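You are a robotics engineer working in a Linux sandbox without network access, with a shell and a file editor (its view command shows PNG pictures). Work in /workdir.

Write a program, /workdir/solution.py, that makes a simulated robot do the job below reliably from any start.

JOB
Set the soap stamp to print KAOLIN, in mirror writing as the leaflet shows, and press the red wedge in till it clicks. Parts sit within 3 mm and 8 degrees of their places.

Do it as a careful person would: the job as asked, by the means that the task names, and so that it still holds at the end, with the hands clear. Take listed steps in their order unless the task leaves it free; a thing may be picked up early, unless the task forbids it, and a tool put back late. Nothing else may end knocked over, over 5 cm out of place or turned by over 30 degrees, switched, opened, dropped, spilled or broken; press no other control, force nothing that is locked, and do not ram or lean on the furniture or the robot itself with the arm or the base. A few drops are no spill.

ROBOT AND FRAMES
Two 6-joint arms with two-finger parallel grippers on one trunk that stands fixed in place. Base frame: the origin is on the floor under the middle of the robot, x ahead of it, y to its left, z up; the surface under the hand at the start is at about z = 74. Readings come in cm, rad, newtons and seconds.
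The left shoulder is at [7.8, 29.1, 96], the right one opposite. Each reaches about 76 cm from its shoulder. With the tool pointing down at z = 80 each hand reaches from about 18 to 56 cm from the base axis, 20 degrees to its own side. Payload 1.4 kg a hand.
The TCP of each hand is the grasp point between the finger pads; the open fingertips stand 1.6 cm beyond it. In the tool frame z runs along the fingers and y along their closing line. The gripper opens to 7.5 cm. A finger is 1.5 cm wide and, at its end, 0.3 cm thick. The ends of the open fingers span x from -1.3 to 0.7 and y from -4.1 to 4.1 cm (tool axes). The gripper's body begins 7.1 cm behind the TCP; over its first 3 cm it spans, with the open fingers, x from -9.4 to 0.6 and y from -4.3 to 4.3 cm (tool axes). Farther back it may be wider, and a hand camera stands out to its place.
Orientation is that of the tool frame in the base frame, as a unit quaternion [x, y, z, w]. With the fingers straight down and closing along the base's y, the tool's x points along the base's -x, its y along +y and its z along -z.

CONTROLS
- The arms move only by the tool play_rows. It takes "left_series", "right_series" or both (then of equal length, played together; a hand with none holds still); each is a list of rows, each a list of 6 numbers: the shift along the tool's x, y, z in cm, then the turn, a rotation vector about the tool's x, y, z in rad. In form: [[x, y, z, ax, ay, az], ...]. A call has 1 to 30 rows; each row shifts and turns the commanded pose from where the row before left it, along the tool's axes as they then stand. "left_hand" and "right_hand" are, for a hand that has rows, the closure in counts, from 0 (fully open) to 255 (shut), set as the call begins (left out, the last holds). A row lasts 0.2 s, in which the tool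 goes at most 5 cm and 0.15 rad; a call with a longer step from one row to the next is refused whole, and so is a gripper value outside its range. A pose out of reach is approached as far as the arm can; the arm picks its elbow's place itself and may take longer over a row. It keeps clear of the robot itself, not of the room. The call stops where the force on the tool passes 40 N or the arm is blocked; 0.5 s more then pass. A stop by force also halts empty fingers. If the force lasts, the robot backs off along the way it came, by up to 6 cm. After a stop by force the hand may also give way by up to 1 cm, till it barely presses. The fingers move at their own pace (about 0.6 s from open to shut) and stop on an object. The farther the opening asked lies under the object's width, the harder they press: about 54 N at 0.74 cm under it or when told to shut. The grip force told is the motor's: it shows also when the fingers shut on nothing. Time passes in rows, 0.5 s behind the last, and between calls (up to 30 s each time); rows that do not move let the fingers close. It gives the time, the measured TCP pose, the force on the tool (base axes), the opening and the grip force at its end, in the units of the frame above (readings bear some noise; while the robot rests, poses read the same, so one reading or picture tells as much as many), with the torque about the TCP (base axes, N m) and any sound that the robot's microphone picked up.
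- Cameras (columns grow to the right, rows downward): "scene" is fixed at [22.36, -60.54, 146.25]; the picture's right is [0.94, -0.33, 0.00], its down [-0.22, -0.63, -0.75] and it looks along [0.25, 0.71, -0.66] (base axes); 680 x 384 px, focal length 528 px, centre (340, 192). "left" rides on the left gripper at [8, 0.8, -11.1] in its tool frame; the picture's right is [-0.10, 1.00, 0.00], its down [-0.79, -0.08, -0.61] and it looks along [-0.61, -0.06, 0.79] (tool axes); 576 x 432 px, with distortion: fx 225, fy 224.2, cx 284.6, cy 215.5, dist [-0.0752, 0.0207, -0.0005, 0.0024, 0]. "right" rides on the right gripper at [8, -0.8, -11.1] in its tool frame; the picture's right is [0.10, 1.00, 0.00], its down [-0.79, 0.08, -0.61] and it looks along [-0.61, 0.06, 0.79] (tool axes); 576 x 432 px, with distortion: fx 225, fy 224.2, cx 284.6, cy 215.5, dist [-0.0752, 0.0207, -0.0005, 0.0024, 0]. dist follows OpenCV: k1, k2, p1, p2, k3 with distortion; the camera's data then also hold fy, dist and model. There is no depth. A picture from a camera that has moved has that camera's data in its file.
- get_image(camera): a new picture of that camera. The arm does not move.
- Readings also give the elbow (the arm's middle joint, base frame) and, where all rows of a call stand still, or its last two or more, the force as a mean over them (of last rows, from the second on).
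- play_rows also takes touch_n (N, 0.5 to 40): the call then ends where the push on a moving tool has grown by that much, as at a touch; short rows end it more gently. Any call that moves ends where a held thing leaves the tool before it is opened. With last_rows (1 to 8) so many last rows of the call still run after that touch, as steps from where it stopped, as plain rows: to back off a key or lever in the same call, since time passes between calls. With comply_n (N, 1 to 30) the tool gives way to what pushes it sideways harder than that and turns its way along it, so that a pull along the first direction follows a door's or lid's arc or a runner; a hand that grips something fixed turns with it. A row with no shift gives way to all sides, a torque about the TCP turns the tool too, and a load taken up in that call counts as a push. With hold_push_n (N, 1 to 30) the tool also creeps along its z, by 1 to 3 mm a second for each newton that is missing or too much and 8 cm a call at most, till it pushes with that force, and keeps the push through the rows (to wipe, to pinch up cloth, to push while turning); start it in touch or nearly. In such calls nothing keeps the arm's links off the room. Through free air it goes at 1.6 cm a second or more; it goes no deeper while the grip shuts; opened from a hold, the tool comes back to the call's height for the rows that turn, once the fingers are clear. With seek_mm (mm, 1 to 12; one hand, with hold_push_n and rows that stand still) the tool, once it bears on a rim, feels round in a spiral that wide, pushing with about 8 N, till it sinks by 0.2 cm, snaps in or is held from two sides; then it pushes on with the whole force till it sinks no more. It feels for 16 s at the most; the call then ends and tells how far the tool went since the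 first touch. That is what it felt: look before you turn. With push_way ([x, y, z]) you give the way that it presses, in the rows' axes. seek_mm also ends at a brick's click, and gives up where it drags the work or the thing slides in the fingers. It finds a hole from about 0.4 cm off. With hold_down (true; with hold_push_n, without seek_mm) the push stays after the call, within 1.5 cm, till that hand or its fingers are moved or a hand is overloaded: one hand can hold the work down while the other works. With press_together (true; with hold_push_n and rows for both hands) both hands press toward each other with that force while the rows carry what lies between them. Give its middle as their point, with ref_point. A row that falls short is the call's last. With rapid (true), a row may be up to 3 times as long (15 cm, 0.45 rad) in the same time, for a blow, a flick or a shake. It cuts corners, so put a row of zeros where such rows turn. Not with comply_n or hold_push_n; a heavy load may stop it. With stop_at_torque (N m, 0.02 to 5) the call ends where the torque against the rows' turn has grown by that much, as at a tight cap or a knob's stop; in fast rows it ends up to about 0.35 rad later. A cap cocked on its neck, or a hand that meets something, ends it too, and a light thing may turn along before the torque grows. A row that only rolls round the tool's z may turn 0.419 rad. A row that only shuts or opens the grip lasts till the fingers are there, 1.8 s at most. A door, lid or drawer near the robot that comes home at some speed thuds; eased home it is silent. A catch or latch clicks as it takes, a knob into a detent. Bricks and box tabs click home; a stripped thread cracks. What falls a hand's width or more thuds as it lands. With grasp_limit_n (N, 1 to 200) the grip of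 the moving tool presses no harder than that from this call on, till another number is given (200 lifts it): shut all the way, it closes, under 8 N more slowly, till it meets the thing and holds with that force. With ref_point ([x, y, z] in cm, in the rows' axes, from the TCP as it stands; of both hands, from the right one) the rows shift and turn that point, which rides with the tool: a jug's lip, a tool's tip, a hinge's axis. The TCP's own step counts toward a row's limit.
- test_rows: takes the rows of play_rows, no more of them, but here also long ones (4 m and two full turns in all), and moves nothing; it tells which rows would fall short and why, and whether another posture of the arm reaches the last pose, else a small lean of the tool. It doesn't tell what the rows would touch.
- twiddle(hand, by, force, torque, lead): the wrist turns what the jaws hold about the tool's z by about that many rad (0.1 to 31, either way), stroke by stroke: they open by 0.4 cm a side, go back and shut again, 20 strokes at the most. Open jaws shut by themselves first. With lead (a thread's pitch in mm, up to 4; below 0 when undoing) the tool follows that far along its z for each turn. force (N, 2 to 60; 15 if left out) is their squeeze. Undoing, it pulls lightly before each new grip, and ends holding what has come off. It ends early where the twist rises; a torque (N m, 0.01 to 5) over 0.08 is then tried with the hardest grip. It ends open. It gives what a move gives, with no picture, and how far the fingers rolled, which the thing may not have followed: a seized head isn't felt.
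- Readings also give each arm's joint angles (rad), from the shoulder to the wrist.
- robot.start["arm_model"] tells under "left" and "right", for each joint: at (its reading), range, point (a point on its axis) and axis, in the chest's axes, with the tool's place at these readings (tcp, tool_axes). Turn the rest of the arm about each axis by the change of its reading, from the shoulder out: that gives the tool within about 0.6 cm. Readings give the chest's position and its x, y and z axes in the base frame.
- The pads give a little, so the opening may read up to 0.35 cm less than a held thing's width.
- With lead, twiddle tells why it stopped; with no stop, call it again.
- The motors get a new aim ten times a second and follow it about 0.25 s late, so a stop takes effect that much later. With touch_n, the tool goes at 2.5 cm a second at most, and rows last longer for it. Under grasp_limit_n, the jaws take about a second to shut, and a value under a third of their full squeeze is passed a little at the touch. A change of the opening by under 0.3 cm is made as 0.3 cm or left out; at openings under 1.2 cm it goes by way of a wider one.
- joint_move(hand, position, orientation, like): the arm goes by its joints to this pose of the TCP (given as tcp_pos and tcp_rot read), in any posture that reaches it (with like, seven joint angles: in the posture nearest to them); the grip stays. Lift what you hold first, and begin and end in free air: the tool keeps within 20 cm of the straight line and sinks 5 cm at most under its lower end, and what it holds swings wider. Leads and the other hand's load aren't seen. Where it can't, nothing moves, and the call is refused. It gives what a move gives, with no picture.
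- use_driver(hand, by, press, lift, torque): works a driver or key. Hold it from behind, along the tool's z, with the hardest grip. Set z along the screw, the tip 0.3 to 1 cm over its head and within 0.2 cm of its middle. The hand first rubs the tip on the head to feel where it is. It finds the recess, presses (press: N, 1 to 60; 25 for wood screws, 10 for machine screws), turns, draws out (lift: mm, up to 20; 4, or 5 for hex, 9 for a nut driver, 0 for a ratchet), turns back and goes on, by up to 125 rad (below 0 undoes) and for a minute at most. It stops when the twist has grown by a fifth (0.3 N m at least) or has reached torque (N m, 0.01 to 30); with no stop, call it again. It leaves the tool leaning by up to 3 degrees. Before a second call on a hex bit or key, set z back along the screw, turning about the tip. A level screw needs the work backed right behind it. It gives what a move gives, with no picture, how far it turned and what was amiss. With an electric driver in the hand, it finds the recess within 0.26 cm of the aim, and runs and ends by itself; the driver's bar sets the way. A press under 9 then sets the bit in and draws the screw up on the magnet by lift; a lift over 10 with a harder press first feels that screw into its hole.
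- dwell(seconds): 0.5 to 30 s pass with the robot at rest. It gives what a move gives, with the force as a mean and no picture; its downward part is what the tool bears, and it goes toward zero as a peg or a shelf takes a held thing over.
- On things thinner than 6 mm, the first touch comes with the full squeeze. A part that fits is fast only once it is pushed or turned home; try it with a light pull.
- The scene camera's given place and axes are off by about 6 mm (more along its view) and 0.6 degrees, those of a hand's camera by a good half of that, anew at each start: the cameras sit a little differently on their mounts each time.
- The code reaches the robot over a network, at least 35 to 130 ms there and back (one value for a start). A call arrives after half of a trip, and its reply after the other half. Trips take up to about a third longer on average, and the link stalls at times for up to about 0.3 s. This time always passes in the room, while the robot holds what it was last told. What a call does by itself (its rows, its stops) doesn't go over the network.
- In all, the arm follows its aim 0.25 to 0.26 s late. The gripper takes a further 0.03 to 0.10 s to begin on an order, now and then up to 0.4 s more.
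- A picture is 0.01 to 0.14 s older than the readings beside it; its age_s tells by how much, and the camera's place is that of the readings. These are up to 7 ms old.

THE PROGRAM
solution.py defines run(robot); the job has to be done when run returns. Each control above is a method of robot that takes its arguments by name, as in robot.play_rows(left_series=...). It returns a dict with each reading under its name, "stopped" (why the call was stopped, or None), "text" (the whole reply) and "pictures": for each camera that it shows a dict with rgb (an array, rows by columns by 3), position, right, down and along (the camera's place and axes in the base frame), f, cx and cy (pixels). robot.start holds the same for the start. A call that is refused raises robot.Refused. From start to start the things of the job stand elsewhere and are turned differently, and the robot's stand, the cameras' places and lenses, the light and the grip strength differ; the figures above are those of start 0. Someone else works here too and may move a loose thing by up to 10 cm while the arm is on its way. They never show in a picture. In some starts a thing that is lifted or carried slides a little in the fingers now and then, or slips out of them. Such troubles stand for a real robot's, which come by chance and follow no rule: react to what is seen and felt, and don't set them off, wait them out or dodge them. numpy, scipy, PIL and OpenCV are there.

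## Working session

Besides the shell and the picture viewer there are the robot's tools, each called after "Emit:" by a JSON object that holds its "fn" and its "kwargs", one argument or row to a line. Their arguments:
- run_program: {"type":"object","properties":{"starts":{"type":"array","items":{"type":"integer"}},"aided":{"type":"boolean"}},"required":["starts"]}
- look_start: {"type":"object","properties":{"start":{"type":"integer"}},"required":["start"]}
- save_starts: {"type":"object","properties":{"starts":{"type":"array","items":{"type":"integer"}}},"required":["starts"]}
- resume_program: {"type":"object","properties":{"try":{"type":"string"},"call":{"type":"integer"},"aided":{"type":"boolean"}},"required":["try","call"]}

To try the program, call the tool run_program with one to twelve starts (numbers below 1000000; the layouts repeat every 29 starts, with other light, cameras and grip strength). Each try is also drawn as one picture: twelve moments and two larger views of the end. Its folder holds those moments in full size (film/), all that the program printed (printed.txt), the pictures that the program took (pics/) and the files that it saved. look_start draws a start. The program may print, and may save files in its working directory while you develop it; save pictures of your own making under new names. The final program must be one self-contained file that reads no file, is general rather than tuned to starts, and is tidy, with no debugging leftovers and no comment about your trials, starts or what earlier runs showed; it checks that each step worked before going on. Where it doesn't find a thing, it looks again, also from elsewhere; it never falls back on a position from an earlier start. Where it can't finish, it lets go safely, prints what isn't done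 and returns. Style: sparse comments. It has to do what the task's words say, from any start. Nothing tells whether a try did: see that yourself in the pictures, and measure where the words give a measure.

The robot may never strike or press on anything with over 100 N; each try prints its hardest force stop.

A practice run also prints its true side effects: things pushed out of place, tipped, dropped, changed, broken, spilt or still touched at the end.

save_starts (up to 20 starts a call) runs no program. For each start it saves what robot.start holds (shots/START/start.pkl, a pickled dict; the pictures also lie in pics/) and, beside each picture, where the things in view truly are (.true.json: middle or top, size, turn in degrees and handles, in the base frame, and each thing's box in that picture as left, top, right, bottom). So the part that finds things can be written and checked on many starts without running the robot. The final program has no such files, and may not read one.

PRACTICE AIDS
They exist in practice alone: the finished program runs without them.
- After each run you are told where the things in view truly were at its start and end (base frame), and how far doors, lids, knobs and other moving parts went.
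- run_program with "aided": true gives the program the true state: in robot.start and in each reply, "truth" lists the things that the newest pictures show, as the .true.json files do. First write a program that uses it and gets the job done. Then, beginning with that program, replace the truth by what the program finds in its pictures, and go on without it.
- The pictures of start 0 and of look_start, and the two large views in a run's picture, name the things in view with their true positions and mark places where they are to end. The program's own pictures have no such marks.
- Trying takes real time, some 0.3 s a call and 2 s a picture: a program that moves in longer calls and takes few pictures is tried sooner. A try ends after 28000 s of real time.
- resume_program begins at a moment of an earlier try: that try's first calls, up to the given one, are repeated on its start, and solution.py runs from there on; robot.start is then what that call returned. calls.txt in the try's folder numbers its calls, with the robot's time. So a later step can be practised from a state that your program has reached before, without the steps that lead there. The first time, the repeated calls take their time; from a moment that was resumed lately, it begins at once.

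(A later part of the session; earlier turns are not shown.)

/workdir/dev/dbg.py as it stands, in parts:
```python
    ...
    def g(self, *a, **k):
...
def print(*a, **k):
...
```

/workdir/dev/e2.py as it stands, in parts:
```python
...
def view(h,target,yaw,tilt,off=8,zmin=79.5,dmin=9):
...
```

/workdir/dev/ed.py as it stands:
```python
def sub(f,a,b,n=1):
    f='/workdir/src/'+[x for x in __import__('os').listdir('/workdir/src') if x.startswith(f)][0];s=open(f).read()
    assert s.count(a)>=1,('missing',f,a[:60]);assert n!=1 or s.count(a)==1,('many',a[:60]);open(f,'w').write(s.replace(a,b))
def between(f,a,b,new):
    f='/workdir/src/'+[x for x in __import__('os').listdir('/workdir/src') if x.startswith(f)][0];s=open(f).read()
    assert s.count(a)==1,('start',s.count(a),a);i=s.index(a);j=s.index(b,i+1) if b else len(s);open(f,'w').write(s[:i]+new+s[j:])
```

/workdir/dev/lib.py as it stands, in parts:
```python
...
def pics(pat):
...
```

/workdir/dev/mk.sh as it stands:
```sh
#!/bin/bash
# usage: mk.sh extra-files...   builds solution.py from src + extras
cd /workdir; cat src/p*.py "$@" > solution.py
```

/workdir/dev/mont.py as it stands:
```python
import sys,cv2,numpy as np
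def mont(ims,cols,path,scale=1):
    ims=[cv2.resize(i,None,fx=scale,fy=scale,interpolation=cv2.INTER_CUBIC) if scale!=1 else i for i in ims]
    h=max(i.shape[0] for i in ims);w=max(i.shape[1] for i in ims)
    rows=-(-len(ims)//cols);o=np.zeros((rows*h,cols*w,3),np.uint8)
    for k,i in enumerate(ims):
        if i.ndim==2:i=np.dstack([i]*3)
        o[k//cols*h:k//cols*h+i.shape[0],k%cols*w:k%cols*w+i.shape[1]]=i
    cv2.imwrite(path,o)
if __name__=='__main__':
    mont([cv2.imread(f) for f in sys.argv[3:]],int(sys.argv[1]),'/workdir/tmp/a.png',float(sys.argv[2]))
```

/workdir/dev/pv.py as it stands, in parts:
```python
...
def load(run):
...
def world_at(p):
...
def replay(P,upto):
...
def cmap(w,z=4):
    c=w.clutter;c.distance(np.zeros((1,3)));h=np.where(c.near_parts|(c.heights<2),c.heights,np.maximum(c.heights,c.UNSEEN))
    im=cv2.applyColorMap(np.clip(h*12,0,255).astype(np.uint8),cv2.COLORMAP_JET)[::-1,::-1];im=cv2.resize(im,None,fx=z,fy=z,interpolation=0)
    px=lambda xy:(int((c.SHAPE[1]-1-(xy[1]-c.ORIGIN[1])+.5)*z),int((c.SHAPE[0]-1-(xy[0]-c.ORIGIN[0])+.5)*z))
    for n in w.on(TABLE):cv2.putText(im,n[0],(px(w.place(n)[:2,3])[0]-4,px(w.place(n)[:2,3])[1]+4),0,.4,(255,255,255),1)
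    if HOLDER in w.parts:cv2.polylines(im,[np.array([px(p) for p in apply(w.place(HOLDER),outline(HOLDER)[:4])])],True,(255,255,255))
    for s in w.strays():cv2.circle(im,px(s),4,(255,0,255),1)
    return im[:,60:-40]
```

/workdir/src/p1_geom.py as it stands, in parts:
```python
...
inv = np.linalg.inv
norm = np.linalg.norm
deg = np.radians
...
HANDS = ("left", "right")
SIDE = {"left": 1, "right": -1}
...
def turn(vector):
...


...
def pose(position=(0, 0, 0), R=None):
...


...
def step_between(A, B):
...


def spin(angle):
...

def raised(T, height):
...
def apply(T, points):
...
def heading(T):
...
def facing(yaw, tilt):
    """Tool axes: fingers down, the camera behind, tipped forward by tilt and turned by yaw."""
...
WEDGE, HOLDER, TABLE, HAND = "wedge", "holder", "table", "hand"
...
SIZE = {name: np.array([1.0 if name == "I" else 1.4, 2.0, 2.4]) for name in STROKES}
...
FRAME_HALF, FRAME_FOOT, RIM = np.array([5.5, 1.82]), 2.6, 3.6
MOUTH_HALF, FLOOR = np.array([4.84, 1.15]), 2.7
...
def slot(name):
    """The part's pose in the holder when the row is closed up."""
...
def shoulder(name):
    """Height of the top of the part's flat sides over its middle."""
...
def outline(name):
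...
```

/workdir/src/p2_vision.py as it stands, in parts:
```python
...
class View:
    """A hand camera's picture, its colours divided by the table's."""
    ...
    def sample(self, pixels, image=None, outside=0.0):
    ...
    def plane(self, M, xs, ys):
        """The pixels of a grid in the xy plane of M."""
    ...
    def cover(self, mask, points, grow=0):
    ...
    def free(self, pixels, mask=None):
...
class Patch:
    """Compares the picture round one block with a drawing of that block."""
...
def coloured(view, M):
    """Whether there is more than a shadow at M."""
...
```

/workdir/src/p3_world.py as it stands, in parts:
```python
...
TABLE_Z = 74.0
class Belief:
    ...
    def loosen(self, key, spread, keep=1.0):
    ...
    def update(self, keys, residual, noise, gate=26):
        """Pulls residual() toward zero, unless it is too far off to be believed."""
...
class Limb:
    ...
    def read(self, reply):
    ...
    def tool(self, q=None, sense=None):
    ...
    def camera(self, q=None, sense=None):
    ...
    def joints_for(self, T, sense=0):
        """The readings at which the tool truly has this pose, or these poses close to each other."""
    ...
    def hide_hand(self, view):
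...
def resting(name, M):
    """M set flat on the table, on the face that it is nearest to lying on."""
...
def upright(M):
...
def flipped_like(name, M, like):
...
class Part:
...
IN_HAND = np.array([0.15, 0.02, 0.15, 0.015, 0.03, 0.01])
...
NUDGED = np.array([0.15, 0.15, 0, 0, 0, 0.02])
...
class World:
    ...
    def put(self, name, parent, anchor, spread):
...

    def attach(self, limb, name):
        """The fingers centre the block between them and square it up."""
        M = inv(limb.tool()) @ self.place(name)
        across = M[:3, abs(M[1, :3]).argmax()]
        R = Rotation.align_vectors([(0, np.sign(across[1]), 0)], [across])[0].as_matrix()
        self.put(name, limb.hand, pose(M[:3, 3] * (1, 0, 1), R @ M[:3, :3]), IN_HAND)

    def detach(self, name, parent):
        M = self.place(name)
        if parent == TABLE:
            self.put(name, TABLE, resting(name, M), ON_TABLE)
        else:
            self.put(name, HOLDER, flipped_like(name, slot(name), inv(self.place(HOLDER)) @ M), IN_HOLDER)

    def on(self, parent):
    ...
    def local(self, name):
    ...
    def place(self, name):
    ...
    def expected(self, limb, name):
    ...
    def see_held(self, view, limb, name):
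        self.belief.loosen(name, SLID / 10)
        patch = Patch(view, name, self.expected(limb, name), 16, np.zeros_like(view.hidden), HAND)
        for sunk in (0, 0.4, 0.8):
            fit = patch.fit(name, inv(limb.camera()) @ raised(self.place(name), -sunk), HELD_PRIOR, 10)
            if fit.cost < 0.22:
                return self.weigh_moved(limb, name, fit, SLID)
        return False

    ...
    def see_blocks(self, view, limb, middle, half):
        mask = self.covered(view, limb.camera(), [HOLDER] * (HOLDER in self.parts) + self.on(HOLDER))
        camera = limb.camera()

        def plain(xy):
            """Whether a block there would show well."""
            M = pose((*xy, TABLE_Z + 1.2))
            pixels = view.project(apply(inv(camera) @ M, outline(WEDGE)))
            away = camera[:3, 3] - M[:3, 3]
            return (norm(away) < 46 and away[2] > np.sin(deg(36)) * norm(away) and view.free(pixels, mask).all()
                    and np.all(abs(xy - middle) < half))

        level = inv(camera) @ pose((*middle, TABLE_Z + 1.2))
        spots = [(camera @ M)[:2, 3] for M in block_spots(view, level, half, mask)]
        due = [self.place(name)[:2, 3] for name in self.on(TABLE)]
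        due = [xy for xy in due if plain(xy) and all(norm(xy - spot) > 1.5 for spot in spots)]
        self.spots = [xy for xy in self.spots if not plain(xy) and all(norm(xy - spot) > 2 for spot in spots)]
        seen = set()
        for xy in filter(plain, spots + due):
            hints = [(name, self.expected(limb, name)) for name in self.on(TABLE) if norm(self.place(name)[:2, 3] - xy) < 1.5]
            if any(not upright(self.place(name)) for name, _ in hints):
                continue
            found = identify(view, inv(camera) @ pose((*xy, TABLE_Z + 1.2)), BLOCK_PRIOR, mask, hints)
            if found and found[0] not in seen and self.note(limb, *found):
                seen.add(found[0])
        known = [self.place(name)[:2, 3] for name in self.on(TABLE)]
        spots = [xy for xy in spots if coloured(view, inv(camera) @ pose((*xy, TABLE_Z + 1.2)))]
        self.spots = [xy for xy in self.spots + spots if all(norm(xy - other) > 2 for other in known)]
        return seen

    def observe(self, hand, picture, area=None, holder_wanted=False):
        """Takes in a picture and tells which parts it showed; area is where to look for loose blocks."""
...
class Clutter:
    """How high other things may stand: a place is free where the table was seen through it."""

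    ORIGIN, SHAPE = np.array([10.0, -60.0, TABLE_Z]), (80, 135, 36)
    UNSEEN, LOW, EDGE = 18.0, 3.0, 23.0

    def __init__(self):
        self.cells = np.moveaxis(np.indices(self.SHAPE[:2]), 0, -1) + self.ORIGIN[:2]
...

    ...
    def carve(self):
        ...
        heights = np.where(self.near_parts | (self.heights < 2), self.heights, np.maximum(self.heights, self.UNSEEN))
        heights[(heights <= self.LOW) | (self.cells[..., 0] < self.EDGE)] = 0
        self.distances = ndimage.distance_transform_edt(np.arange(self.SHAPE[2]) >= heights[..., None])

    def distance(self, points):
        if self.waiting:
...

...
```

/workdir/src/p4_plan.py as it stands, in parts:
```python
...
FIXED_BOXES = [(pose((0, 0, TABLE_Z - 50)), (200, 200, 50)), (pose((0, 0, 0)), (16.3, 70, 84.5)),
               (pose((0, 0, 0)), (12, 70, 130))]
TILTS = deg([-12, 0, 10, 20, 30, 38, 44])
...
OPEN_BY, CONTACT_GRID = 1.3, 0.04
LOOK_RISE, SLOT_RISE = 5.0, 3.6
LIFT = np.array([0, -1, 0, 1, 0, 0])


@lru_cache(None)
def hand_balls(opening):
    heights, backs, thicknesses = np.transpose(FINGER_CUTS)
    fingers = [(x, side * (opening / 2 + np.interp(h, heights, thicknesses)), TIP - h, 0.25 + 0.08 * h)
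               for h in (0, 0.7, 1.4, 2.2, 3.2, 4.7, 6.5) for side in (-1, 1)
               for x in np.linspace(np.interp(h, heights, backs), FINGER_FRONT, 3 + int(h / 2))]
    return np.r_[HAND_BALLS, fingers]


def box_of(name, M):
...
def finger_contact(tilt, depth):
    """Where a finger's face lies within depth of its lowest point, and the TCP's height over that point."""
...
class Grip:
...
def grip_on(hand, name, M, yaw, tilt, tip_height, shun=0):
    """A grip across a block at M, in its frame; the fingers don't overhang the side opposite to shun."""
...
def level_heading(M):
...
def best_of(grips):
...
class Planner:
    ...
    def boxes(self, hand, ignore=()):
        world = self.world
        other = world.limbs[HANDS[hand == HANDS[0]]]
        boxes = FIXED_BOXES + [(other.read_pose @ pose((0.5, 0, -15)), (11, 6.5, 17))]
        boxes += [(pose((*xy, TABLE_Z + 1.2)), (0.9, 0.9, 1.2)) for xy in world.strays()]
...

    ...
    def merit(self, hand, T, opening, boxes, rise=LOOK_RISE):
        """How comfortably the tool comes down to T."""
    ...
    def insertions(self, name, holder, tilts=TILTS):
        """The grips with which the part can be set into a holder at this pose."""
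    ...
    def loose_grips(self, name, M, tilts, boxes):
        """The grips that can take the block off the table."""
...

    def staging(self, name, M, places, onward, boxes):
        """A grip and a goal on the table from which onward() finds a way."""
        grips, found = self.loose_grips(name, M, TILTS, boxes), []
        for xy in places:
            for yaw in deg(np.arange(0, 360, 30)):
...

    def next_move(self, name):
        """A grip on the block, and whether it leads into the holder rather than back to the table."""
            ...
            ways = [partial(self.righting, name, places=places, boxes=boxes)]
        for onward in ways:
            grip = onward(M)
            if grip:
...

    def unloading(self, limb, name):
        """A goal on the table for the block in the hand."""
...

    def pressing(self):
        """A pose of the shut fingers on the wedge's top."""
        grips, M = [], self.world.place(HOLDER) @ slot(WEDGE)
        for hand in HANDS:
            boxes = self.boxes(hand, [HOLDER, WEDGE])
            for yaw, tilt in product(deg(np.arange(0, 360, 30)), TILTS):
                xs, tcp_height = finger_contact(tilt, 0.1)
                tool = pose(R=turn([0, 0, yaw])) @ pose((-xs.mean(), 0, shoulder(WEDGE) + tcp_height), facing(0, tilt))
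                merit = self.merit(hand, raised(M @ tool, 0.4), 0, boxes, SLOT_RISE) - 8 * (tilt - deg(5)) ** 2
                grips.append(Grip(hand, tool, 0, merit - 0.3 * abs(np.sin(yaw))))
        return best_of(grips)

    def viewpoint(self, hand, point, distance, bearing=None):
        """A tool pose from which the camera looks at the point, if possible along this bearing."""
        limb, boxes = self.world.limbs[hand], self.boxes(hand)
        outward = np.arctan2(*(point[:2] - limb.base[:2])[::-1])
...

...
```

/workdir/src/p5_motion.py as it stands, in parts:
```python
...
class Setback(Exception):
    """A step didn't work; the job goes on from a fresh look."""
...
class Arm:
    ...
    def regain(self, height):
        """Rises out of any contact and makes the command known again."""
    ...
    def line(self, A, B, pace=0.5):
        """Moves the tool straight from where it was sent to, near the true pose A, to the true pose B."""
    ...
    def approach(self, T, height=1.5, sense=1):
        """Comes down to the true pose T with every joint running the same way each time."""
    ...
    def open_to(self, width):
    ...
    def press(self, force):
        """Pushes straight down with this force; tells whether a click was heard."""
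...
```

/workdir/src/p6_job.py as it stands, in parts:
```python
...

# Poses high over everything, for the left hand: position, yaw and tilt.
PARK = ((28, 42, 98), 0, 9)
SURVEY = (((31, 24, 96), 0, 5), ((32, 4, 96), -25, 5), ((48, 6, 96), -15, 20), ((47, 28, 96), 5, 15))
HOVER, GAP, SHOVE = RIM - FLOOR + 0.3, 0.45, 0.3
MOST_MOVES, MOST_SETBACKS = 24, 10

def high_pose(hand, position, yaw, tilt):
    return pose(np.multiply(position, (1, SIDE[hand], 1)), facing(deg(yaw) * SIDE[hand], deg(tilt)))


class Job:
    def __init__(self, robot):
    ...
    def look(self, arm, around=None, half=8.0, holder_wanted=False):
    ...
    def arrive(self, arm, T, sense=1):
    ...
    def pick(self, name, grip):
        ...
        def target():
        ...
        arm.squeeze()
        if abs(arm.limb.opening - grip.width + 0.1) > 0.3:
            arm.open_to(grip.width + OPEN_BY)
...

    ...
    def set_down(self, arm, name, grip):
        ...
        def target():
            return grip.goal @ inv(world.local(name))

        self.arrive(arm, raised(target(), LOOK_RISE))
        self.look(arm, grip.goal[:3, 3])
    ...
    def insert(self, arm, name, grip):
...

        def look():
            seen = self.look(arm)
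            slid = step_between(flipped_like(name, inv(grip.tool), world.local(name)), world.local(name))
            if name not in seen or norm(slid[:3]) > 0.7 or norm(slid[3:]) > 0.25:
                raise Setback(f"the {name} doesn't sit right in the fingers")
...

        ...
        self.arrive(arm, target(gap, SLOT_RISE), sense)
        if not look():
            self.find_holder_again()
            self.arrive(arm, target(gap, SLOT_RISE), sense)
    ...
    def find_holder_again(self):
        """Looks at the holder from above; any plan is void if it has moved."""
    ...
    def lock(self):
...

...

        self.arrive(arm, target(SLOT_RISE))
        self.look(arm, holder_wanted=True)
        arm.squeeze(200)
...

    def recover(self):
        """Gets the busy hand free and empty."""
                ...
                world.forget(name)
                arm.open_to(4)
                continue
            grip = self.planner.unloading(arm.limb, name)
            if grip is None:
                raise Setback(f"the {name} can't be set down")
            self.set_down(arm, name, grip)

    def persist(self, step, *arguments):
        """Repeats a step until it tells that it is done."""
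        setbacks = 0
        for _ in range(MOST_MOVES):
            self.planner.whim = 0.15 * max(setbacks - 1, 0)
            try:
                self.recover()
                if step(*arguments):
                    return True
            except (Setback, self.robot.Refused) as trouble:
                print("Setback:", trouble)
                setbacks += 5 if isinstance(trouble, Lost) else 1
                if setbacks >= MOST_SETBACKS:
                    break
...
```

View /workdir/tmp/a.png

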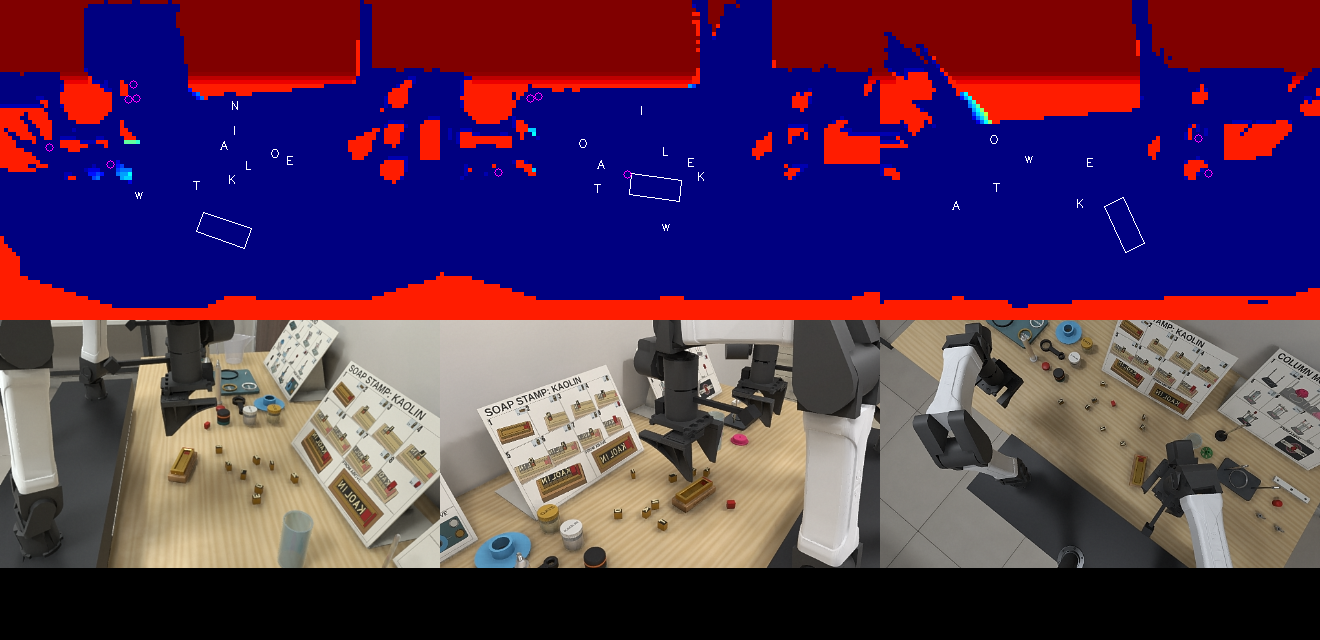

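```bash
cd /workdir && cat > tmp/t.py <<'E'
import sys;sys.path.insert(0,'/workdir/dev')
from lib import *
names={}
for k in range(29):
    seen={}
    for f in glob.glob(f'shots/{k}/**/*.true.json',recursive=True):
        j=json.load(open(f));j=j if isinstance(j,list) else j.get('things',j)
        for t in j:seen[t['name']]=t
    for n in seen:names[n]=names.get(n,0)+1
    print(k,[(n[:18],np.round(t.get('centre',t.get('top')),0).tolist(),t['size'],t.get('yaw'),t.get('tilt')) for n,t in seen.items() if 'eaflet' in n or 'heet' in n or 'card' in n])
print(names)
E
python3 tmp/t.py | cut -c1-260
```

```text
0 []
1 []
2 []
3 []
4 []
5 []
6 []
7 []
8 []
9 []
10 []
11 []
12 []
13 []
14 []
15 []
16 []
17 []
18 []
19 []
20 []
21 []
22 []
23 []
24 []
25 []
26 []
27 []
28 []
{'stamp holder': 29, 'letter n block': 29, 'letter i block': 29, 'letter l block': 29, 'letter o block': 29, 'letter a block': 29, 'letter k block': 29, 'lock wedge': 29, 'letter t block': 27, 'letter e block': 28, 'battery pack': 29, 'mould tube': 29, 'kaolin
```

```bash
cd /workdir && python3 tmp/t.py | tail -1 | cut -c200-1800; cat > tmp/t.py <<'E'
import sys;sys.path.insert(0,'/workdir/dev')
from pv import *
o=[]
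for r in (1,10):
    P=load('022_start%d'%r)
    o+=[P[k]['pic']['rgb'][...,::-1] for k in (4,5,8)]
mont(o,3,'tmp/a.png',.7)
E
python3 tmp/t.py
```

```text
r e block': 28, 'battery pack': 29, 'mould tube': 29, 'kaolin dose jar': 24, 'clamp knob': 25, 'stand post': 19, 'silicone end plug': 28, 'flower screen': 10, 'holder arm': 3, 'column mould base': 3, 'pull rod': 3, 'oats dose jar': 1}
```

View /workdir/tmp/a.png

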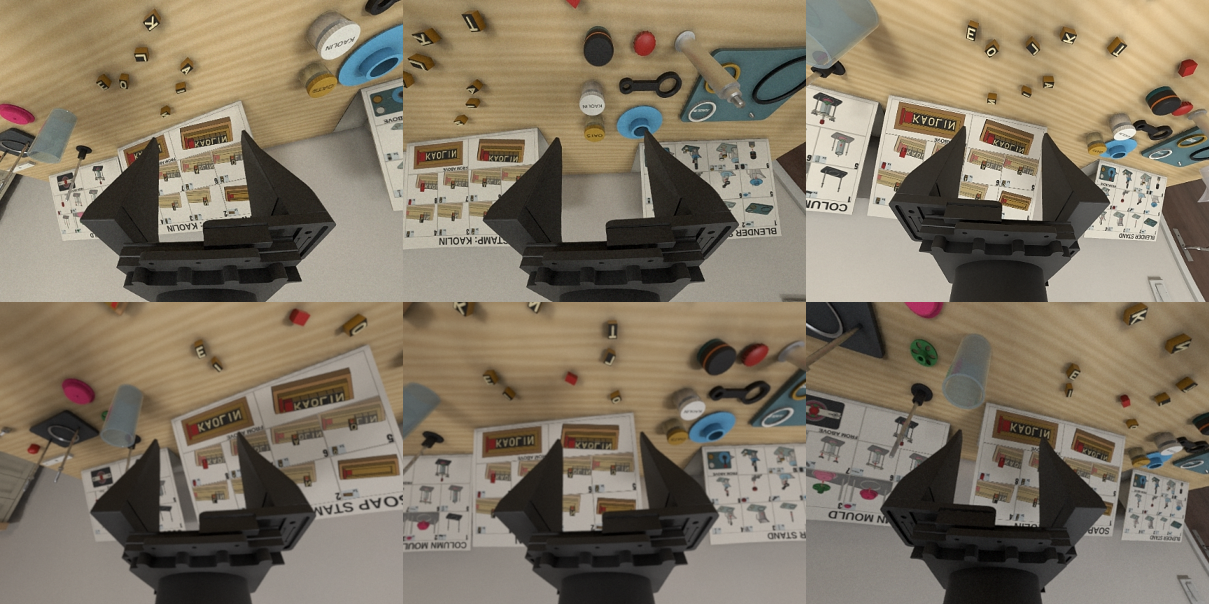

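```bash
cd /workdir && cat > tmp/t.py <<'E'
import sys;sys.path.insert(0,'/workdir/dev')
from pv import *
from scipy.optimize import minimize
for r in (1,2,4,5,7,8,9,10):
    P=load('022_start%d'%r);w=replay(P,10);c=w.clutter;c.distance(np.zeros((1,3)))
    ys=np.arange(0,22);fx=[10+45+np.argmax(c.heights[45:,int(y+60)]>3) for y in ys];a,b=np.polyfit(ys,fx,1)
    V=[(View(P[k]['pic']),P[k]['camera']) for k in (3,4,5,7,8,9)]
    for (v,_),k in zip(V,(3,4,5,7,8,9)):world_at(P[k]).limbs[P[k]['hand']].hide_hand(v)
    def sc(x):
        M=pose((b+x[1],0,74))@spin(-np.arctan(a)+x[2]/30)@pose(R=turn([0,-deg(x[0]),0]));I=[]
        for v,C in V:
            px=v.plane(inv(C)@M,np.arange(1,20,.25),np.arange(0,22,.25));I.append((cv2.GaussianBlur(v.sample(px)[...,2],(0,0),1.5),v.free(px)))
        s=[np.corrcoef(A[m&n],B[m&n])[0,1] for i,(A,m) in enumerate(I) for B,n in I[:i] if (m&n).sum()>800]
        return -np.mean(s) if s else 0
    x0=min(((t,d,0) for t in range(35,90,4) for d in (0,1,2)),key=sc);o=minimize(sc,x0,method='Nelder-Mead',options=dict(maxfev=120,initial_simplex=np.r_[[x0],x0+np.diag([3,.6,.6])]))
    print(r,'foot',round(b,1),'yaw',np.degrees(a).round(),o.x,o.fun)
E
python3 tmp/t.py
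```

```text
1 foot 60.3 yaw 67.0 [ 42.053   9.402 -20.88 ] -0.8504843338326088
2 foot 69.7 yaw 3.0 [64.771  1.025 -0.085] -0.8680495038798594
4 foot 74.1 yaw 3.0 [59.071 -0.071 -1.623] -0.9569706524308577
5 foot 68.2 yaw -1.0 [61.678  0.118 -0.371] -0.9753242889426287
7 foot 67.9 yaw 1.0 [65.036  1.584  0.483] -0.9093451109516016
8 foot 71.1 yaw 4.0 [59.439  2.106  4.371] -0.9630758029249648
9 foot 68.0 yaw 0.0 [56.508 -0.388  0.038] -0.9237493527258259
10 foot 62.2 yaw -5.0 [63.267  1.06   0.178] -0.9222684869451541
```

```bash
cd /workdir && grep PLAN runs/022_start5/log.txt | tail -4 | cut -c1-170;grep PLAN runs/022_start4/log.txt | head -6 | cut -c1-170; cat > tmp/e.py <<'E'
import sys;sys.path.insert(0,'/workdir/dev')
from ed import *
sub('p3','''        heights[(heights <= self.LOW)''','''        heights = np.minimum(heights, self.leaflets(heights > self.LOW))
        heights[(heights <= self.LOW)''')
sub('p3','''    def distance(self, points):''','''    def leaflets(self, tall):
        """Long straight things at the back are leaflets, and those lean away."""
        lines = [cv2.line(np.zeros((13, 27), np.uint8), (0, k), (26, 12 - k), 1) for k in range(13)]
        back = (tall & (self.cells[..., 0] > 55)).astype(np.uint8)
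        straight = np.max([cv2.morphologyEx(back, cv2.MORPH_OPEN, line) for line in lines], 0)
        straight = cv2.dilate(straight, np.ones((3, 5))) & back
        return np.where(straight, 1 + self.LEAN * np.cumsum(straight, 0), np.inf)

    def distance(self, points):''')
sub('p3','UNSEEN, LOW, EDGE = 18.0, 3.0, 23.0','UNSEEN, LOW, EDGE, LEAN = 18.0, 3.0, 23.0, 2.2')
E
python3 tmp/e.py; sed -i 's/h=np.where(c.near_parts|(c.heights<2),c.heights,np.maximum(c.heights,c.UNSEEN))/h=(c.distances==0).sum(-1)/' dev/pv.py
cat > tmp/t.py <<'E'
import sys;sys.path.insert(0,'/workdir/dev')
from pv import *
o=[]
for r in (1,9,10,2,4,5):
    P=load('022_start%d'%r);w=replay(P,10 if r!=5 else len(P)-1);o.append(cmap(w)[:240])
mont(o,3,'tmp/a.png',.9)
pl=Planner(w);l=w.limbs['right'];print(w.place('A'));w.detach('A',TABLE)
l.joints=l.joints_for(raised(l.tool(),3))
print(w.place('A')[:3,3],np.degrees(heading(w.place('A'))),pl.next_move('A'))
print([(g.hand[0],round(g.merit,1)) for g in pl.insertions('A',w.place(HOLDER))])
E
python3 tmp/t.py
```

```text
  430 PLAN O call 188 straight left tilt 10 merit 7.2 at [39.82  0.27] q [-0.77  0.87  1.4   0.63  0.01  0.23]
  476 PLAN A call 210 stage [40.  0.] up 1.0>1.0 right tilt 20 merit 14.1 at [48.42 -7.28] q [0.49 0.9  1.39 0.57 0.11 0.29]
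  516 PLAN A call 227 stage [28.  0.] up 1.0>1.0 right tilt 10 merit 13.3 at [39.79 -0.46] q [ 0.71  0.93  1.33  0.78 -0.08 -0.51]
  544 PLAN A call 243 stage [46.  9.] up 1.0>1.0 right tilt 30 merit 11.7 at [39.33  0.41] q [0.81 0.82 1.57 0.58 0.49 1.09]
   53 PLAN N call 22 straight left tilt 10 merit 6.7 at [39.98  3.78] q [-0.61  0.81  1.54  0.78 -0.12 -1.61]
   93 PLAN I call 41 stage [43. -6.] up 1.0>1.0 right tilt 20 merit 13.1 at [47.91 -9.05] q [ 0.44  0.83  1.52  0.46 -0.16 -0.41]
  137 PLAN I call 58 stage [40. 12.] up 1.0>1.0 right tilt 20 merit 13.4 at [42.39 -5.98] q [0.6  0.74 1.68 0.45 0.22 0.75]
  175 PLAN I call 74 stage [40. -6.] up 1.0>1.0 right tilt 20 merit 11.4 at [39.67 11.63] q [ 0.88  1.08  1.04  0.66 -0.02  0.02]
  214 PLAN I call 92 straight right tilt 38 merit 4.6 at [39.83 -5.92] q [0.77 0.74 1.74 0.57 0.64 1.45]
  272 PLAN I call 114 straight right tilt 38 merit 4.6 at [36.97  0.07] q [0.91 0.69 1.85 0.27 0.57 1.04]
[[ 0.941  0.339  0.004 45.772]
 [-0.339  0.941  0.001  9.043]
 [-0.003 -0.003  1.    80.233]
 [ 0.     0.     0.     1.   ]]
[45.772  9.043 75.2  ] -19.840554774758875 (None, False)
[]
```

View /workdir/tmp/a.png

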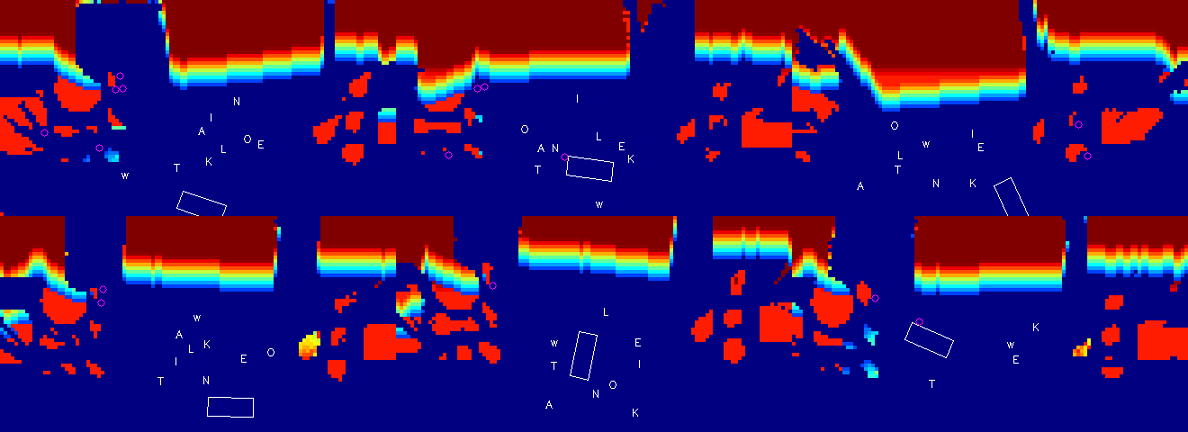

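```bash
cd /workdir && grep -B6 -A1 -m1 " press " runs/022_start7/log.txt | cut -c1-250; grep -A8 -m1 " press " runs/022_start7/log.txt | tail -7 | cut -c1-330; echo; grep -B12 -A8 -m1 " press " runs/022_start8/log.txt | cut -c1-330; grep " press " runs/020_start3/log.txt; grep -A30 "PLAN K" runs/022_start8/log.txt | grep -E "track K.*TRUE" ; grep "track.*TRUE" runs/022_start8/log.txt
```

```text
  423   approach [-0.02  0.13 -0.03] bias [ -8  -5 -10   6 -11  -6]
  423   pic 55 l h h:0.00 
  424   squeeze 0.0 38.1
  428   approach [ 0.07 -0.05 -0.03] bias [ -8  -8  -5   2 -10  -5]
  428   pic 56 l h h:0.00 
  429   line [ 0.   0.  -1.1] err [-0.13  0.13  0.32] F [0.6, 0.7, 5.1]
  432   press 12 False [44.45  8.91 80.53] [0.9, -0.2, 13.7] TRUE [-0.   -0.07  0.05] yaw 1 tilt 7
  434   press 20 False [44.49  8.88 80.44] [-2.5, -0.4, 18.4] TRUE [-0.   -0.07  0.05] yaw 0 tilt 6
  432   press 12 False [44.45  8.91 80.53] [0.9, -0.2, 13.7] TRUE [-0.   -0.07  0.05] yaw 1 tilt 7
  434   press 20 False [44.49  8.88 80.44] [-2.5, -0.4, 18.4] TRUE [-0.   -0.07  0.05] yaw 0 tilt 6
  436   press 26 False [44.54  8.85 80.34] [-4.2, 1.6, 24.4] TRUE [-0.   -0.07  0.05] yaw 0 tilt 5
  438   TEXT 206 play_rows ['heard: snap']
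  438   press 30 True [44.49  8.78 80.17] [-5.5, 3.2, 28.9] TRUE [ 0.1  -0.07  0.05] yaw 0 tilt 4
  451 PRINT calls 214 pics 57 time 450.7 cpu 30

  999   pic 118 l h h:0.01 
  999   track wedge True w:0.19 [ 0.19 -0.    0.  ] TRUE [0.06 0.   0.15] yaw -1 tilt 0
 1005   approach [ 0.11  0.03 -0.07] bias [-10   6  -9   8 -14  -3]
 1005   pic 119 l h h:0.15 
 1006   squeeze 0.0 39.4
 1010   approach [ 0.1   0.03 -0.04] bias [-10   6 -10  10 -13  -4]
 1010   pic 120 l h h:0.22 
 1014   approach [ 0.02  0.02 -0.02] bias [-10   4  -8   9 -11  -4]
 1014   pic 121 l h h:0.21 
 1017   approach [-0.09  0.01 -0.08] bias [ -9   5 -11  10  -9  -3]
 1017   pic 122 l h h:0.19 
 1019   line [ 0.   0.  -1.1] err [0.13 0.01 0.39] F [0.5, -0.4, 3.9]
 1021   press 12 False [42.84  2.5  80.54] [-0.7, 0.8, 12.8] TRUE [-0.    0.08  0.05] yaw 0 tilt 7
 1023   press 20 False [42.87  2.5  80.43] [-2.3, 0.4, 19.2] TRUE [-0.    0.08  0.05] yaw 0 tilt 7
 1025   press 26 False [42.88  2.5  80.32] [-4.5, 1.4, 23.3] TRUE [-0.    0.08  0.05] yaw 0 tilt 8
 1028   press 30 False [42.87  2.5  80.19] [-6.7, 3.1, 29.1] TRUE [-0.    0.08  0.05] yaw 0 tilt 8
 1042   approach [-0.05 -0.11 -0.14] bias [-7  1 -6  7 -9 -3]
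 1042   pic 123 l h h:0.21 
 1043   squeeze 0.0 39.7
 1047   approach [-0.08 -0.01 -0.09] bias [-6  1 -9  9 -7 -1]
 1047   pic 124 l h h:0.20 
  444   press 12 False [37.24 19.53 80.55] [-1.7, 0.4, 13.6] TRUE [-0.01  0.06  0.05] yaw 0 tilt 7
  446   press 20 True [37.24 19.53 80.4 ] [-3.1, 2.9, 23.0] TRUE [-0.01  0.06  0.05] yaw 0 tilt 3
  727   track K False  [0. 0. 0.] TRUE [-0.04 -0.03  0.  ] yaw -1 tilt 0
  735   track K True K:0.23 [-0.07  0.02  0.03] TRUE [-0.04 -0.03  0.  ] yaw -1 tilt 0
   93   track N True N:0.11 [-0.07  0.01  0.  ] TRUE [0.02 0.06 0.  ] yaw 0 tilt 0
  181   track I True I:0.09 [-0.05  0.    0.  ] TRUE [0.24 0.03 0.  ] yaw -1 tilt 0
  315   track L True L:0.11 [-0.06  0.01  0.  ] TRUE [0.04 0.05 0.  ] yaw 0 tilt 0
  404   track O True O:0.14 [-0.12  0.    0.  ] TRUE [0.14 0.08 0.  ] yaw -1 tilt 0
  495   track A True A:0.11 [-0.01  0.01  0.  ] TRUE [ 0.22 -0.03  0.  ] yaw 0 tilt 0
  727   track K False  [0. 0. 0.] TRUE [-0.04 -0.03  0.  ] yaw -1 tilt 0
  735   track K True K:0.23 [-0.07  0.02  0.03] TRUE [-0.04 -0.03  0.  ] yaw -1 tilt 0
  999   track wedge True w:0.19 [ 0.19 -0.    0.  ] TRUE [0.06 0.   0.15] yaw -1 tilt 0
```

```bash
cd /workdir && cat > tmp/e.py <<'E'
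import sys;sys.path.insert(0,'/workdir/dev')
from ed import *
# idle arm at park
sub('p6','''# Poses high over everything, for the left hand: position, yaw and tilt.
PARK = ((28, 42, 98), 0, 9)
SURVEY''','''SURVEY''')
sub('p6','''def high_pose(hand, position, yaw, tilt):
    return pose(np.multiply(position, (1, SIDE[hand], 1)), facing(deg(yaw) * SIDE[hand], deg(tilt)))


''','')
sub('p6','''SURVEY = (((31, 24, 96), 0, 5), ((32, 4, 96), -25, 5), ((48, 6, 96), -15, 20), ((47, 28, 96), 5, 15))
''','')
sub('p4','''LIFT = np.array([0, -1, 0, 1, 0, 0])

''','''LIFT = np.array([0, -1, 0, 1, 0, 0])
SKEWS = deg([-15, 15, -30, 30, 45])
PRESS_OPENING = 0.9
# Poses high over everything, for the left hand: position, yaw and tilt.
PARK = ((28, 42, 98), 0, 9)
SURVEY = (((31, 24, 96), 0, 5), ((32, 4, 96), -25, 5), ((48, 6, 96), -15, 20), ((47, 28, 96), 5, 15))


def high_pose(hand, position, yaw, tilt):
    return pose(np.multiply(position, (1, SIDE[hand], 1)), facing(deg(yaw) * SIDE[hand], deg(tilt)))

''')
sub('p4','''        other = world.limbs[HANDS[hand == HANDS[0]]]
        boxes = FIXED_BOXES + [(other.read_pose @ pose((0.5, 0, -15)), (11, 6.5, 17))]''','''        parked = high_pose(HANDS[hand == HANDS[0]], *PARK)
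        boxes = FIXED_BOXES + [(parked @ pose((0.5, 0, -15)), (11, 6.5, 17))]''')
sub('p3','''        spots = [xy for xy in spots if coloured(view, inv(camera) @ pose((*xy, TABLE_Z + 1.2)))]''','''        spots = [xy for xy in spots if HOLDER in self.parts and coloured(view, inv(camera) @ pose((*xy, TABLE_Z + 1.2)))]''')
# held block hidden by the row
sub('p3','''        patch = Patch(view, name, self.expected(limb, name), 16, np.zeros_like(view.hidden), HAND)
''','''        M, mask = self.expected(limb, name), np.zeros_like(view.hidden)
        for other in self.on(HOLDER):
            if (inv(self.place(HOLDER)) @ limb.camera())[0, 3] < slot(other)[0, 3] + 2:
                view.cover(mask, apply(self.expected(limb, other), outline(other)), 2)
        patch = Patch(view, name, M, 16, mask, HAND)
''')
E
grep -n "held\|HAND" src/p3_world.py | head -20
```

```text
173:IN_HAND = np.array([0.15, 0.02, 0.15, 0.015, 0.03, 0.01])
179:             HAND: (0.04, [0.03, 0.03, 0.03, 0.04, 0.04, 0.03]),
195:        self.limbs = {hand: Limb(hand, start, self.belief) for hand in HANDS}
213:        self.put(name, limb.hand, pose(M[:3, 3] * (1, 0, 1), R @ M[:3, :3]), IN_HAND)
262:        ranging, spread = FIT_NOISE[HOLDER if kind else TABLE if parent == TABLE else HAND]
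317:    def see_held(self, view, limb, name):
319:        patch = Patch(view, name, self.expected(limb, name), 16, np.zeros_like(view.hidden), HAND)
439:        seen = {name for name in self.on(hand) if self.see_held(view, limb, name)}
```

```bash
cd /workdir && python3 - <<'E'
s=open('tmp/e.py').read()
s=s.replace('''        for other in self.on(HOLDER):
            if (inv(self.place(HOLDER)) @ limb.camera())[0, 3] < slot(other)[0, 3] + 2:
                view.cover(mask, apply(self.expected(limb, other), outline(other)), 2)
''','''        for other in self.on(HOLDER):
            corners = apply(self.expected(limb, other), outline(other))
            if norm(corners[4:].mean(0)) < norm(M[:3, 3]):
                view.cover(mask, corners, 3)
''')
s+='''
sub('p4',\'\'\'    def loose_grips(self, name, M, tilts, boxes):
        """The grips that can take the block off the table."""
        grips = []
        for hand, quarter, tilt in product(HANDS, range(4), tilts):
            grip = grip_on(hand, name, M, level_heading(M) + quarter * np.pi / 2, tilt, 0.9 if upright(M) else 0.4)
            grip.merit += self.merit(hand, M @ grip.tool, grip.width + OPEN_BY, boxes[hand])
\'\'\',\'\'\'    def loose_grips(self, name, M, tilts, boxes, skews=(0,)):
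        """The grips that can take the block off the table; a skew one holds it by two edges."""
        grips = []
        for hand, quarter, skew, tilt in product(HANDS, range(4), skews, tilts):
            tip_height = max(0.4, -apply(pose(R=M[:3, :3]), outline(name))[:, 2].min() - 0.3)
            grip = grip_on(hand, name, M, level_heading(M) + quarter * np.pi / 2 + skew, tilt, tip_height)
            grip.merit += self.merit(hand, M @ grip.tool, grip.width + OPEN_BY, boxes[hand])
\'\'\')
'''
open('tmp/e.py','w').write(s)
E
python3 tmp/e.py; cat dev/pl.py dev/lay.py
```

```text
from lay import *
def fake(k):
    st=pickle.load(open(f'shots/{k}/start.pkl','rb'));w=World(st);L=layout(k);tp=truth_poses(L.values())
    for n,M in tp.items():w.put(n,TABLE,M,ON_TABLE)
    c=w.clutter;e=np.array(L['mould tube']['centre'][:2])-(53.3,-26);c.heights[:]=0
    for x,y,r,h in((53.3,-26,3.2,14),(47.3,47.5,2,18),(66.3,-36,2,18),(47.3,33,2.7,7),(56.3,31.5,2.8,8),(64.8,31.5,2.5,5),(47.3,40.5,2,4),(47.8,-35,3,4)):
        c.heights[norm(c.cells-e-(x,y),axis=-1)<r]=h
    c.heights[c.cells[...,0]>69+e[0]]=25
    for M in tp.values():c.near_parts|=norm(c.cells-M[:2,3],axis=-1)<14
    c.carve()
    for h in HANDS:w.limbs[h].read_pose=pose((24,42*SIDE[h],98),facing(0,.15))
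    return w
def tl(g,M):
    T=M@g.tool;return '%s%d'%(g.hand[0],round(np.degrees(np.arctan2(-T[2,0],-T[2,2]))))
if __name__=='__main__':
  for k in range(29):
    w=fake(k);p=Planner(w);o=[];t=time.time()
    for n in ORDER:
        I=p.insertions(n,w.place(HOLDER))
        if not I:o.append(n[0]+':NOSLOT')
        else:
            g,direct=p.next_move(n)
            o.append(n[0]+':'+('NONE' if not g else ('' if direct else '*')+tl(g,w.place(n))+'(%.1f)'%g.merit))
        w.put(n,HOLDER,slot(n),IN_HAND)
    print(k,' '.join(o),'%.1fs'%(time.time()-t))
from lib import *
import os
def layout(k):
    o={}
    for c in('scene','left','right'):
        for t in json.load(open(f'/workdir/shots/{k}/pics/000_{c}.true.json'))['things']: o[t['name']]=t
    return o
if __name__=='__main__':
  for k in range(29):
    tp=truth_poses(layout(k).values())
    print(k,' '.join('%s(%.0f,%.0f,%.0f)'%(n[0] if n!='holder' else 'H',*tp[n][:2,3],np.degrees(heading(tp[n]))) if n in tp else n+'?' for n in('holder',)+ORDER))
```

```bash
cd /workdir && cat > tmp/e.py <<'E'
import sys;sys.path.insert(0,'/workdir/dev')
from ed import *
between('p4','    def pressing(self):','    def viewpoint(','''    def pressing(self):
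        """A pose with a fingertip on either half of the wedge's top, clear of the last letter."""
        grips, M = [], self.world.place(HOLDER) @ slot(WEDGE)
        for hand in HANDS:
            boxes = self.boxes(hand, [HOLDER] + self.world.on(HOLDER))
            for side, tilt in product((1, -1), TILTS):
                (touching, tcp_height), (low, _) = finger_contact(tilt, 0.1), finger_contact(tilt, 0.3)
                astray = max(0, side * touching.mean() - (side * low).min() - 0.6)
                tool = (pose((astray - side * touching.mean(), 0, shoulder(WEDGE) + tcp_height))
                        @ pose(R=facing(np.pi * (side < 0), tilt)))
                merit = self.merit(hand, M @ tool, PRESS_OPENING, boxes, SLOT_RISE)
                grips.append(Grip(hand, tool, PRESS_OPENING, merit - 8 * (tilt - deg(10)) ** 2 - 4 * astray))
        return best_of(grips)

''')
sub('p4','''    def staging(self, name, M, places, onward, boxes):
        """A grip and a goal on the table from which onward() finds a way."""
        grips, found = self.loose_grips(name, M, TILTS, boxes), []
        for xy in places:''','''    def staging(self, M, grips, places, onward, boxes):
        """One of the grips, with a goal on the table from which onward() finds a way."""
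        found = []
        for xy in places:''')
between('p4','''        for onward in ways:
            grip = onward(M)''','    def unloading(','''        grips = self.loose_grips(name, M, TILTS, boxes)
        if not grips or grips[0].merit < 1.5:
            grips += self.loose_grips(name, M, TILTS, boxes, SKEWS)[:6]
        for onward in ways:
            grip = onward(M)
            if grip:
                return grip, upright(M)
            grip = self.staging(M, grips, places, onward, boxes)
            if grip:
                return grip, False
        return None, False

''')
sub('p4','''            grip.merit += self.merit(hand, M @ grip.tool, grip.width + OPEN_BY, boxes[hand])
            grips += [grip] * bool(grip.merit > -np.inf)
        return sorted''','''            grip.merit += self.merit(hand, M @ grip.tool, grip.width + OPEN_BY, boxes[hand]) - bool(skew)
            grips += [grip] * bool(grip.merit > -np.inf)
        return sorted''')
between('p3','    def attach(self, limb, name):','    def detach(','''    def attach(self, limb, name):
        """The fingers centre the block between them and, unless they hold its edges, square it up."""
        M = inv(limb.tool()) @ self.place(name)
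        axis, R = abs(M[1, :3]).argmax(), np.eye(3)
        if limb.opening < SIZE[name][axis] + 0.05:
            R = Rotation.align_vectors([(0, np.sign(M[1, axis]), 0)], [M[:3, axis]])[0].as_matrix()
        self.put(name, limb.hand, pose(M[:3, 3] * (1, 0, 1), R @ M[:3, :3]), IN_HAND)

''')
sub('p6','if abs(arm.limb.opening - grip.width + 0.1) > 0.3:','if not SIZE[name].min() - 0.3 < arm.limb.opening < grip.width + 0.2:')
sub('p6','''            return grip.goal @ inv(world.local(name))

        self.arrive(arm, raised(target(), LOOK_RISE))''','''            return resting(name, grip.goal @ grip.tool @ world.local(name)) @ inv(world.local(name))

        self.arrive(arm, raised(target(), LOOK_RISE))''')
sub('p6','HOVER, GAP, SHOVE = RIM - FLOOR + 0.3, 0.45, 0.3','HOVER, GAP, SHOVE = RIM - FLOOR + 0.3, 0.65, 0.3')
sub('p6','''        def look():
            seen = self.look(arm)
            slid = step_between(flipped_like(name, inv(grip.tool), world.local(name)), world.local(name))
            if name not in seen or norm(slid[:3]) > 0.7 or norm(slid[3:]) > 0.25:''','''        def look(in_view=False):
            seen = self.look(arm)
            slid = step_between(flipped_like(name, inv(grip.tool), world.local(name)), world.local(name))
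            if (in_view and name not in seen) or norm(slid[:3]) > 0.7 or norm(slid[3:]) > 0.25:''')
sub('p6','''        if not look():
            self.find_holder_again()''','''        if not look(True):
            self.find_holder_again()''')
between('p6','''        self.arrive(arm, target(SLOT_RISE))
        self.look(arm, holder_wanted=True)''','''    def recover(self):''','''        arm.open_to(4)
        self.arrive(arm, target(SLOT_RISE))
        self.look(arm, holder_wanted=True)
        arm.open_to(grip.width)
        for _ in range(3):
            arm.approach(target(1.0))
            if HOLDER not in self.look(arm) and world.holder_due:
                self.find_holder_again()
                raise Setback("the holder didn't show under the fingers")
            if norm((arm.limb.tool() - target(1.0))[:2, 3]) < 0.15:
                break
        arm.line(target(1.0), target(-0.1))
        self.clicked = any(arm.press(force) for force in (12, 20, 26, 30, 30))
        world.belief.loosen(HOLDER, NUDGED)
        arm.regain(3)
        if not self.clicked:
            raise Setback("the wedge didn't click")
        return True

''')
E
python3 tmp/e.py; cat > dev/res.py <<'E'

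# ---- resume from a picture of an earlier try
def resumed(robot, run, k):
    P = pickle.load(open('/workdir/runs/%s/pics.pkl' % run, 'rb'))[:k + 1]
    start = pickle.load(open('/workdir/shots/0/start.pkl', 'rb'))
    now, robot.start = robot.start, start
    job = Job(robot); w = job.world; b = w.belief
    for p in P:
        if p['area'] is None and p is not P[-1]: continue
        s = p['snap']; p['pic']['rgb'] = cv2.imdecode(p['pic']['rgb'], 1)
        b.mean, b.covariance, b.index = s['mean'].copy(), s['cov'].copy(), dict(s['index'])
        w.parts = {n: Part(**d) for n, d in s['parts'].items()}
        for h, d in s['limbs'].items(): vars(w.limbs[h]).update(d)
        w.spots, w.last_place = list(s['spots']), dict(s['last'])
        w.observe(p['hand'], p['pic'], p['area'], p['wanted'])
    o = robot.dwell(seconds=0.5)
    for a in job.arms.values():
        a.reply = o; a.limb.read(o); a.regain(0)
    job.busy = job.arms[p['hand']]
    return job
def _run(robot):
    TEST(resumed(robot, *RESUME))
E
python3 - <<'E'
import pickle
for r in ('022_start8','022_start7'):
    P=pickle.load(open('/workdir/runs/%s/pics.pkl'%r,'rb'))
    print([(k,p['call']) for k,p in enumerate(P) if p['parents'].get('wedge')=='holder'][:3])
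E
sed -n 1,3p runs/022_start8/calls.txt; grep -n "^ *\(45[0-9]\|46[0-9]\)\b" runs/022_start8/calls.txt | head -0; grep -n "999\." runs/022_start8/calls.txt | cut -c1-100
```

```text
[(118, 441), (119, 444), (120, 447)]
[(54, 195), (55, 198), (56, 201)]
1 0.9 s joint_move
2 2.7 s play_rows
3 4.4 s joint_move
440:440 999.2 s play_rows
441:441 999.3 s get_image
```

```bash
cd /workdir && cat > tmp/x.py <<'E'
RESUME=('022_start8',118)
def TEST(job):
    try: job.lock()
    except Setback as e: print(e)
    print(open('log.txt').read()[-1500:])
E
dev/mk.sh dev/dbg.py dev/res.py tmp/x.py
```

```text
(no output)
```

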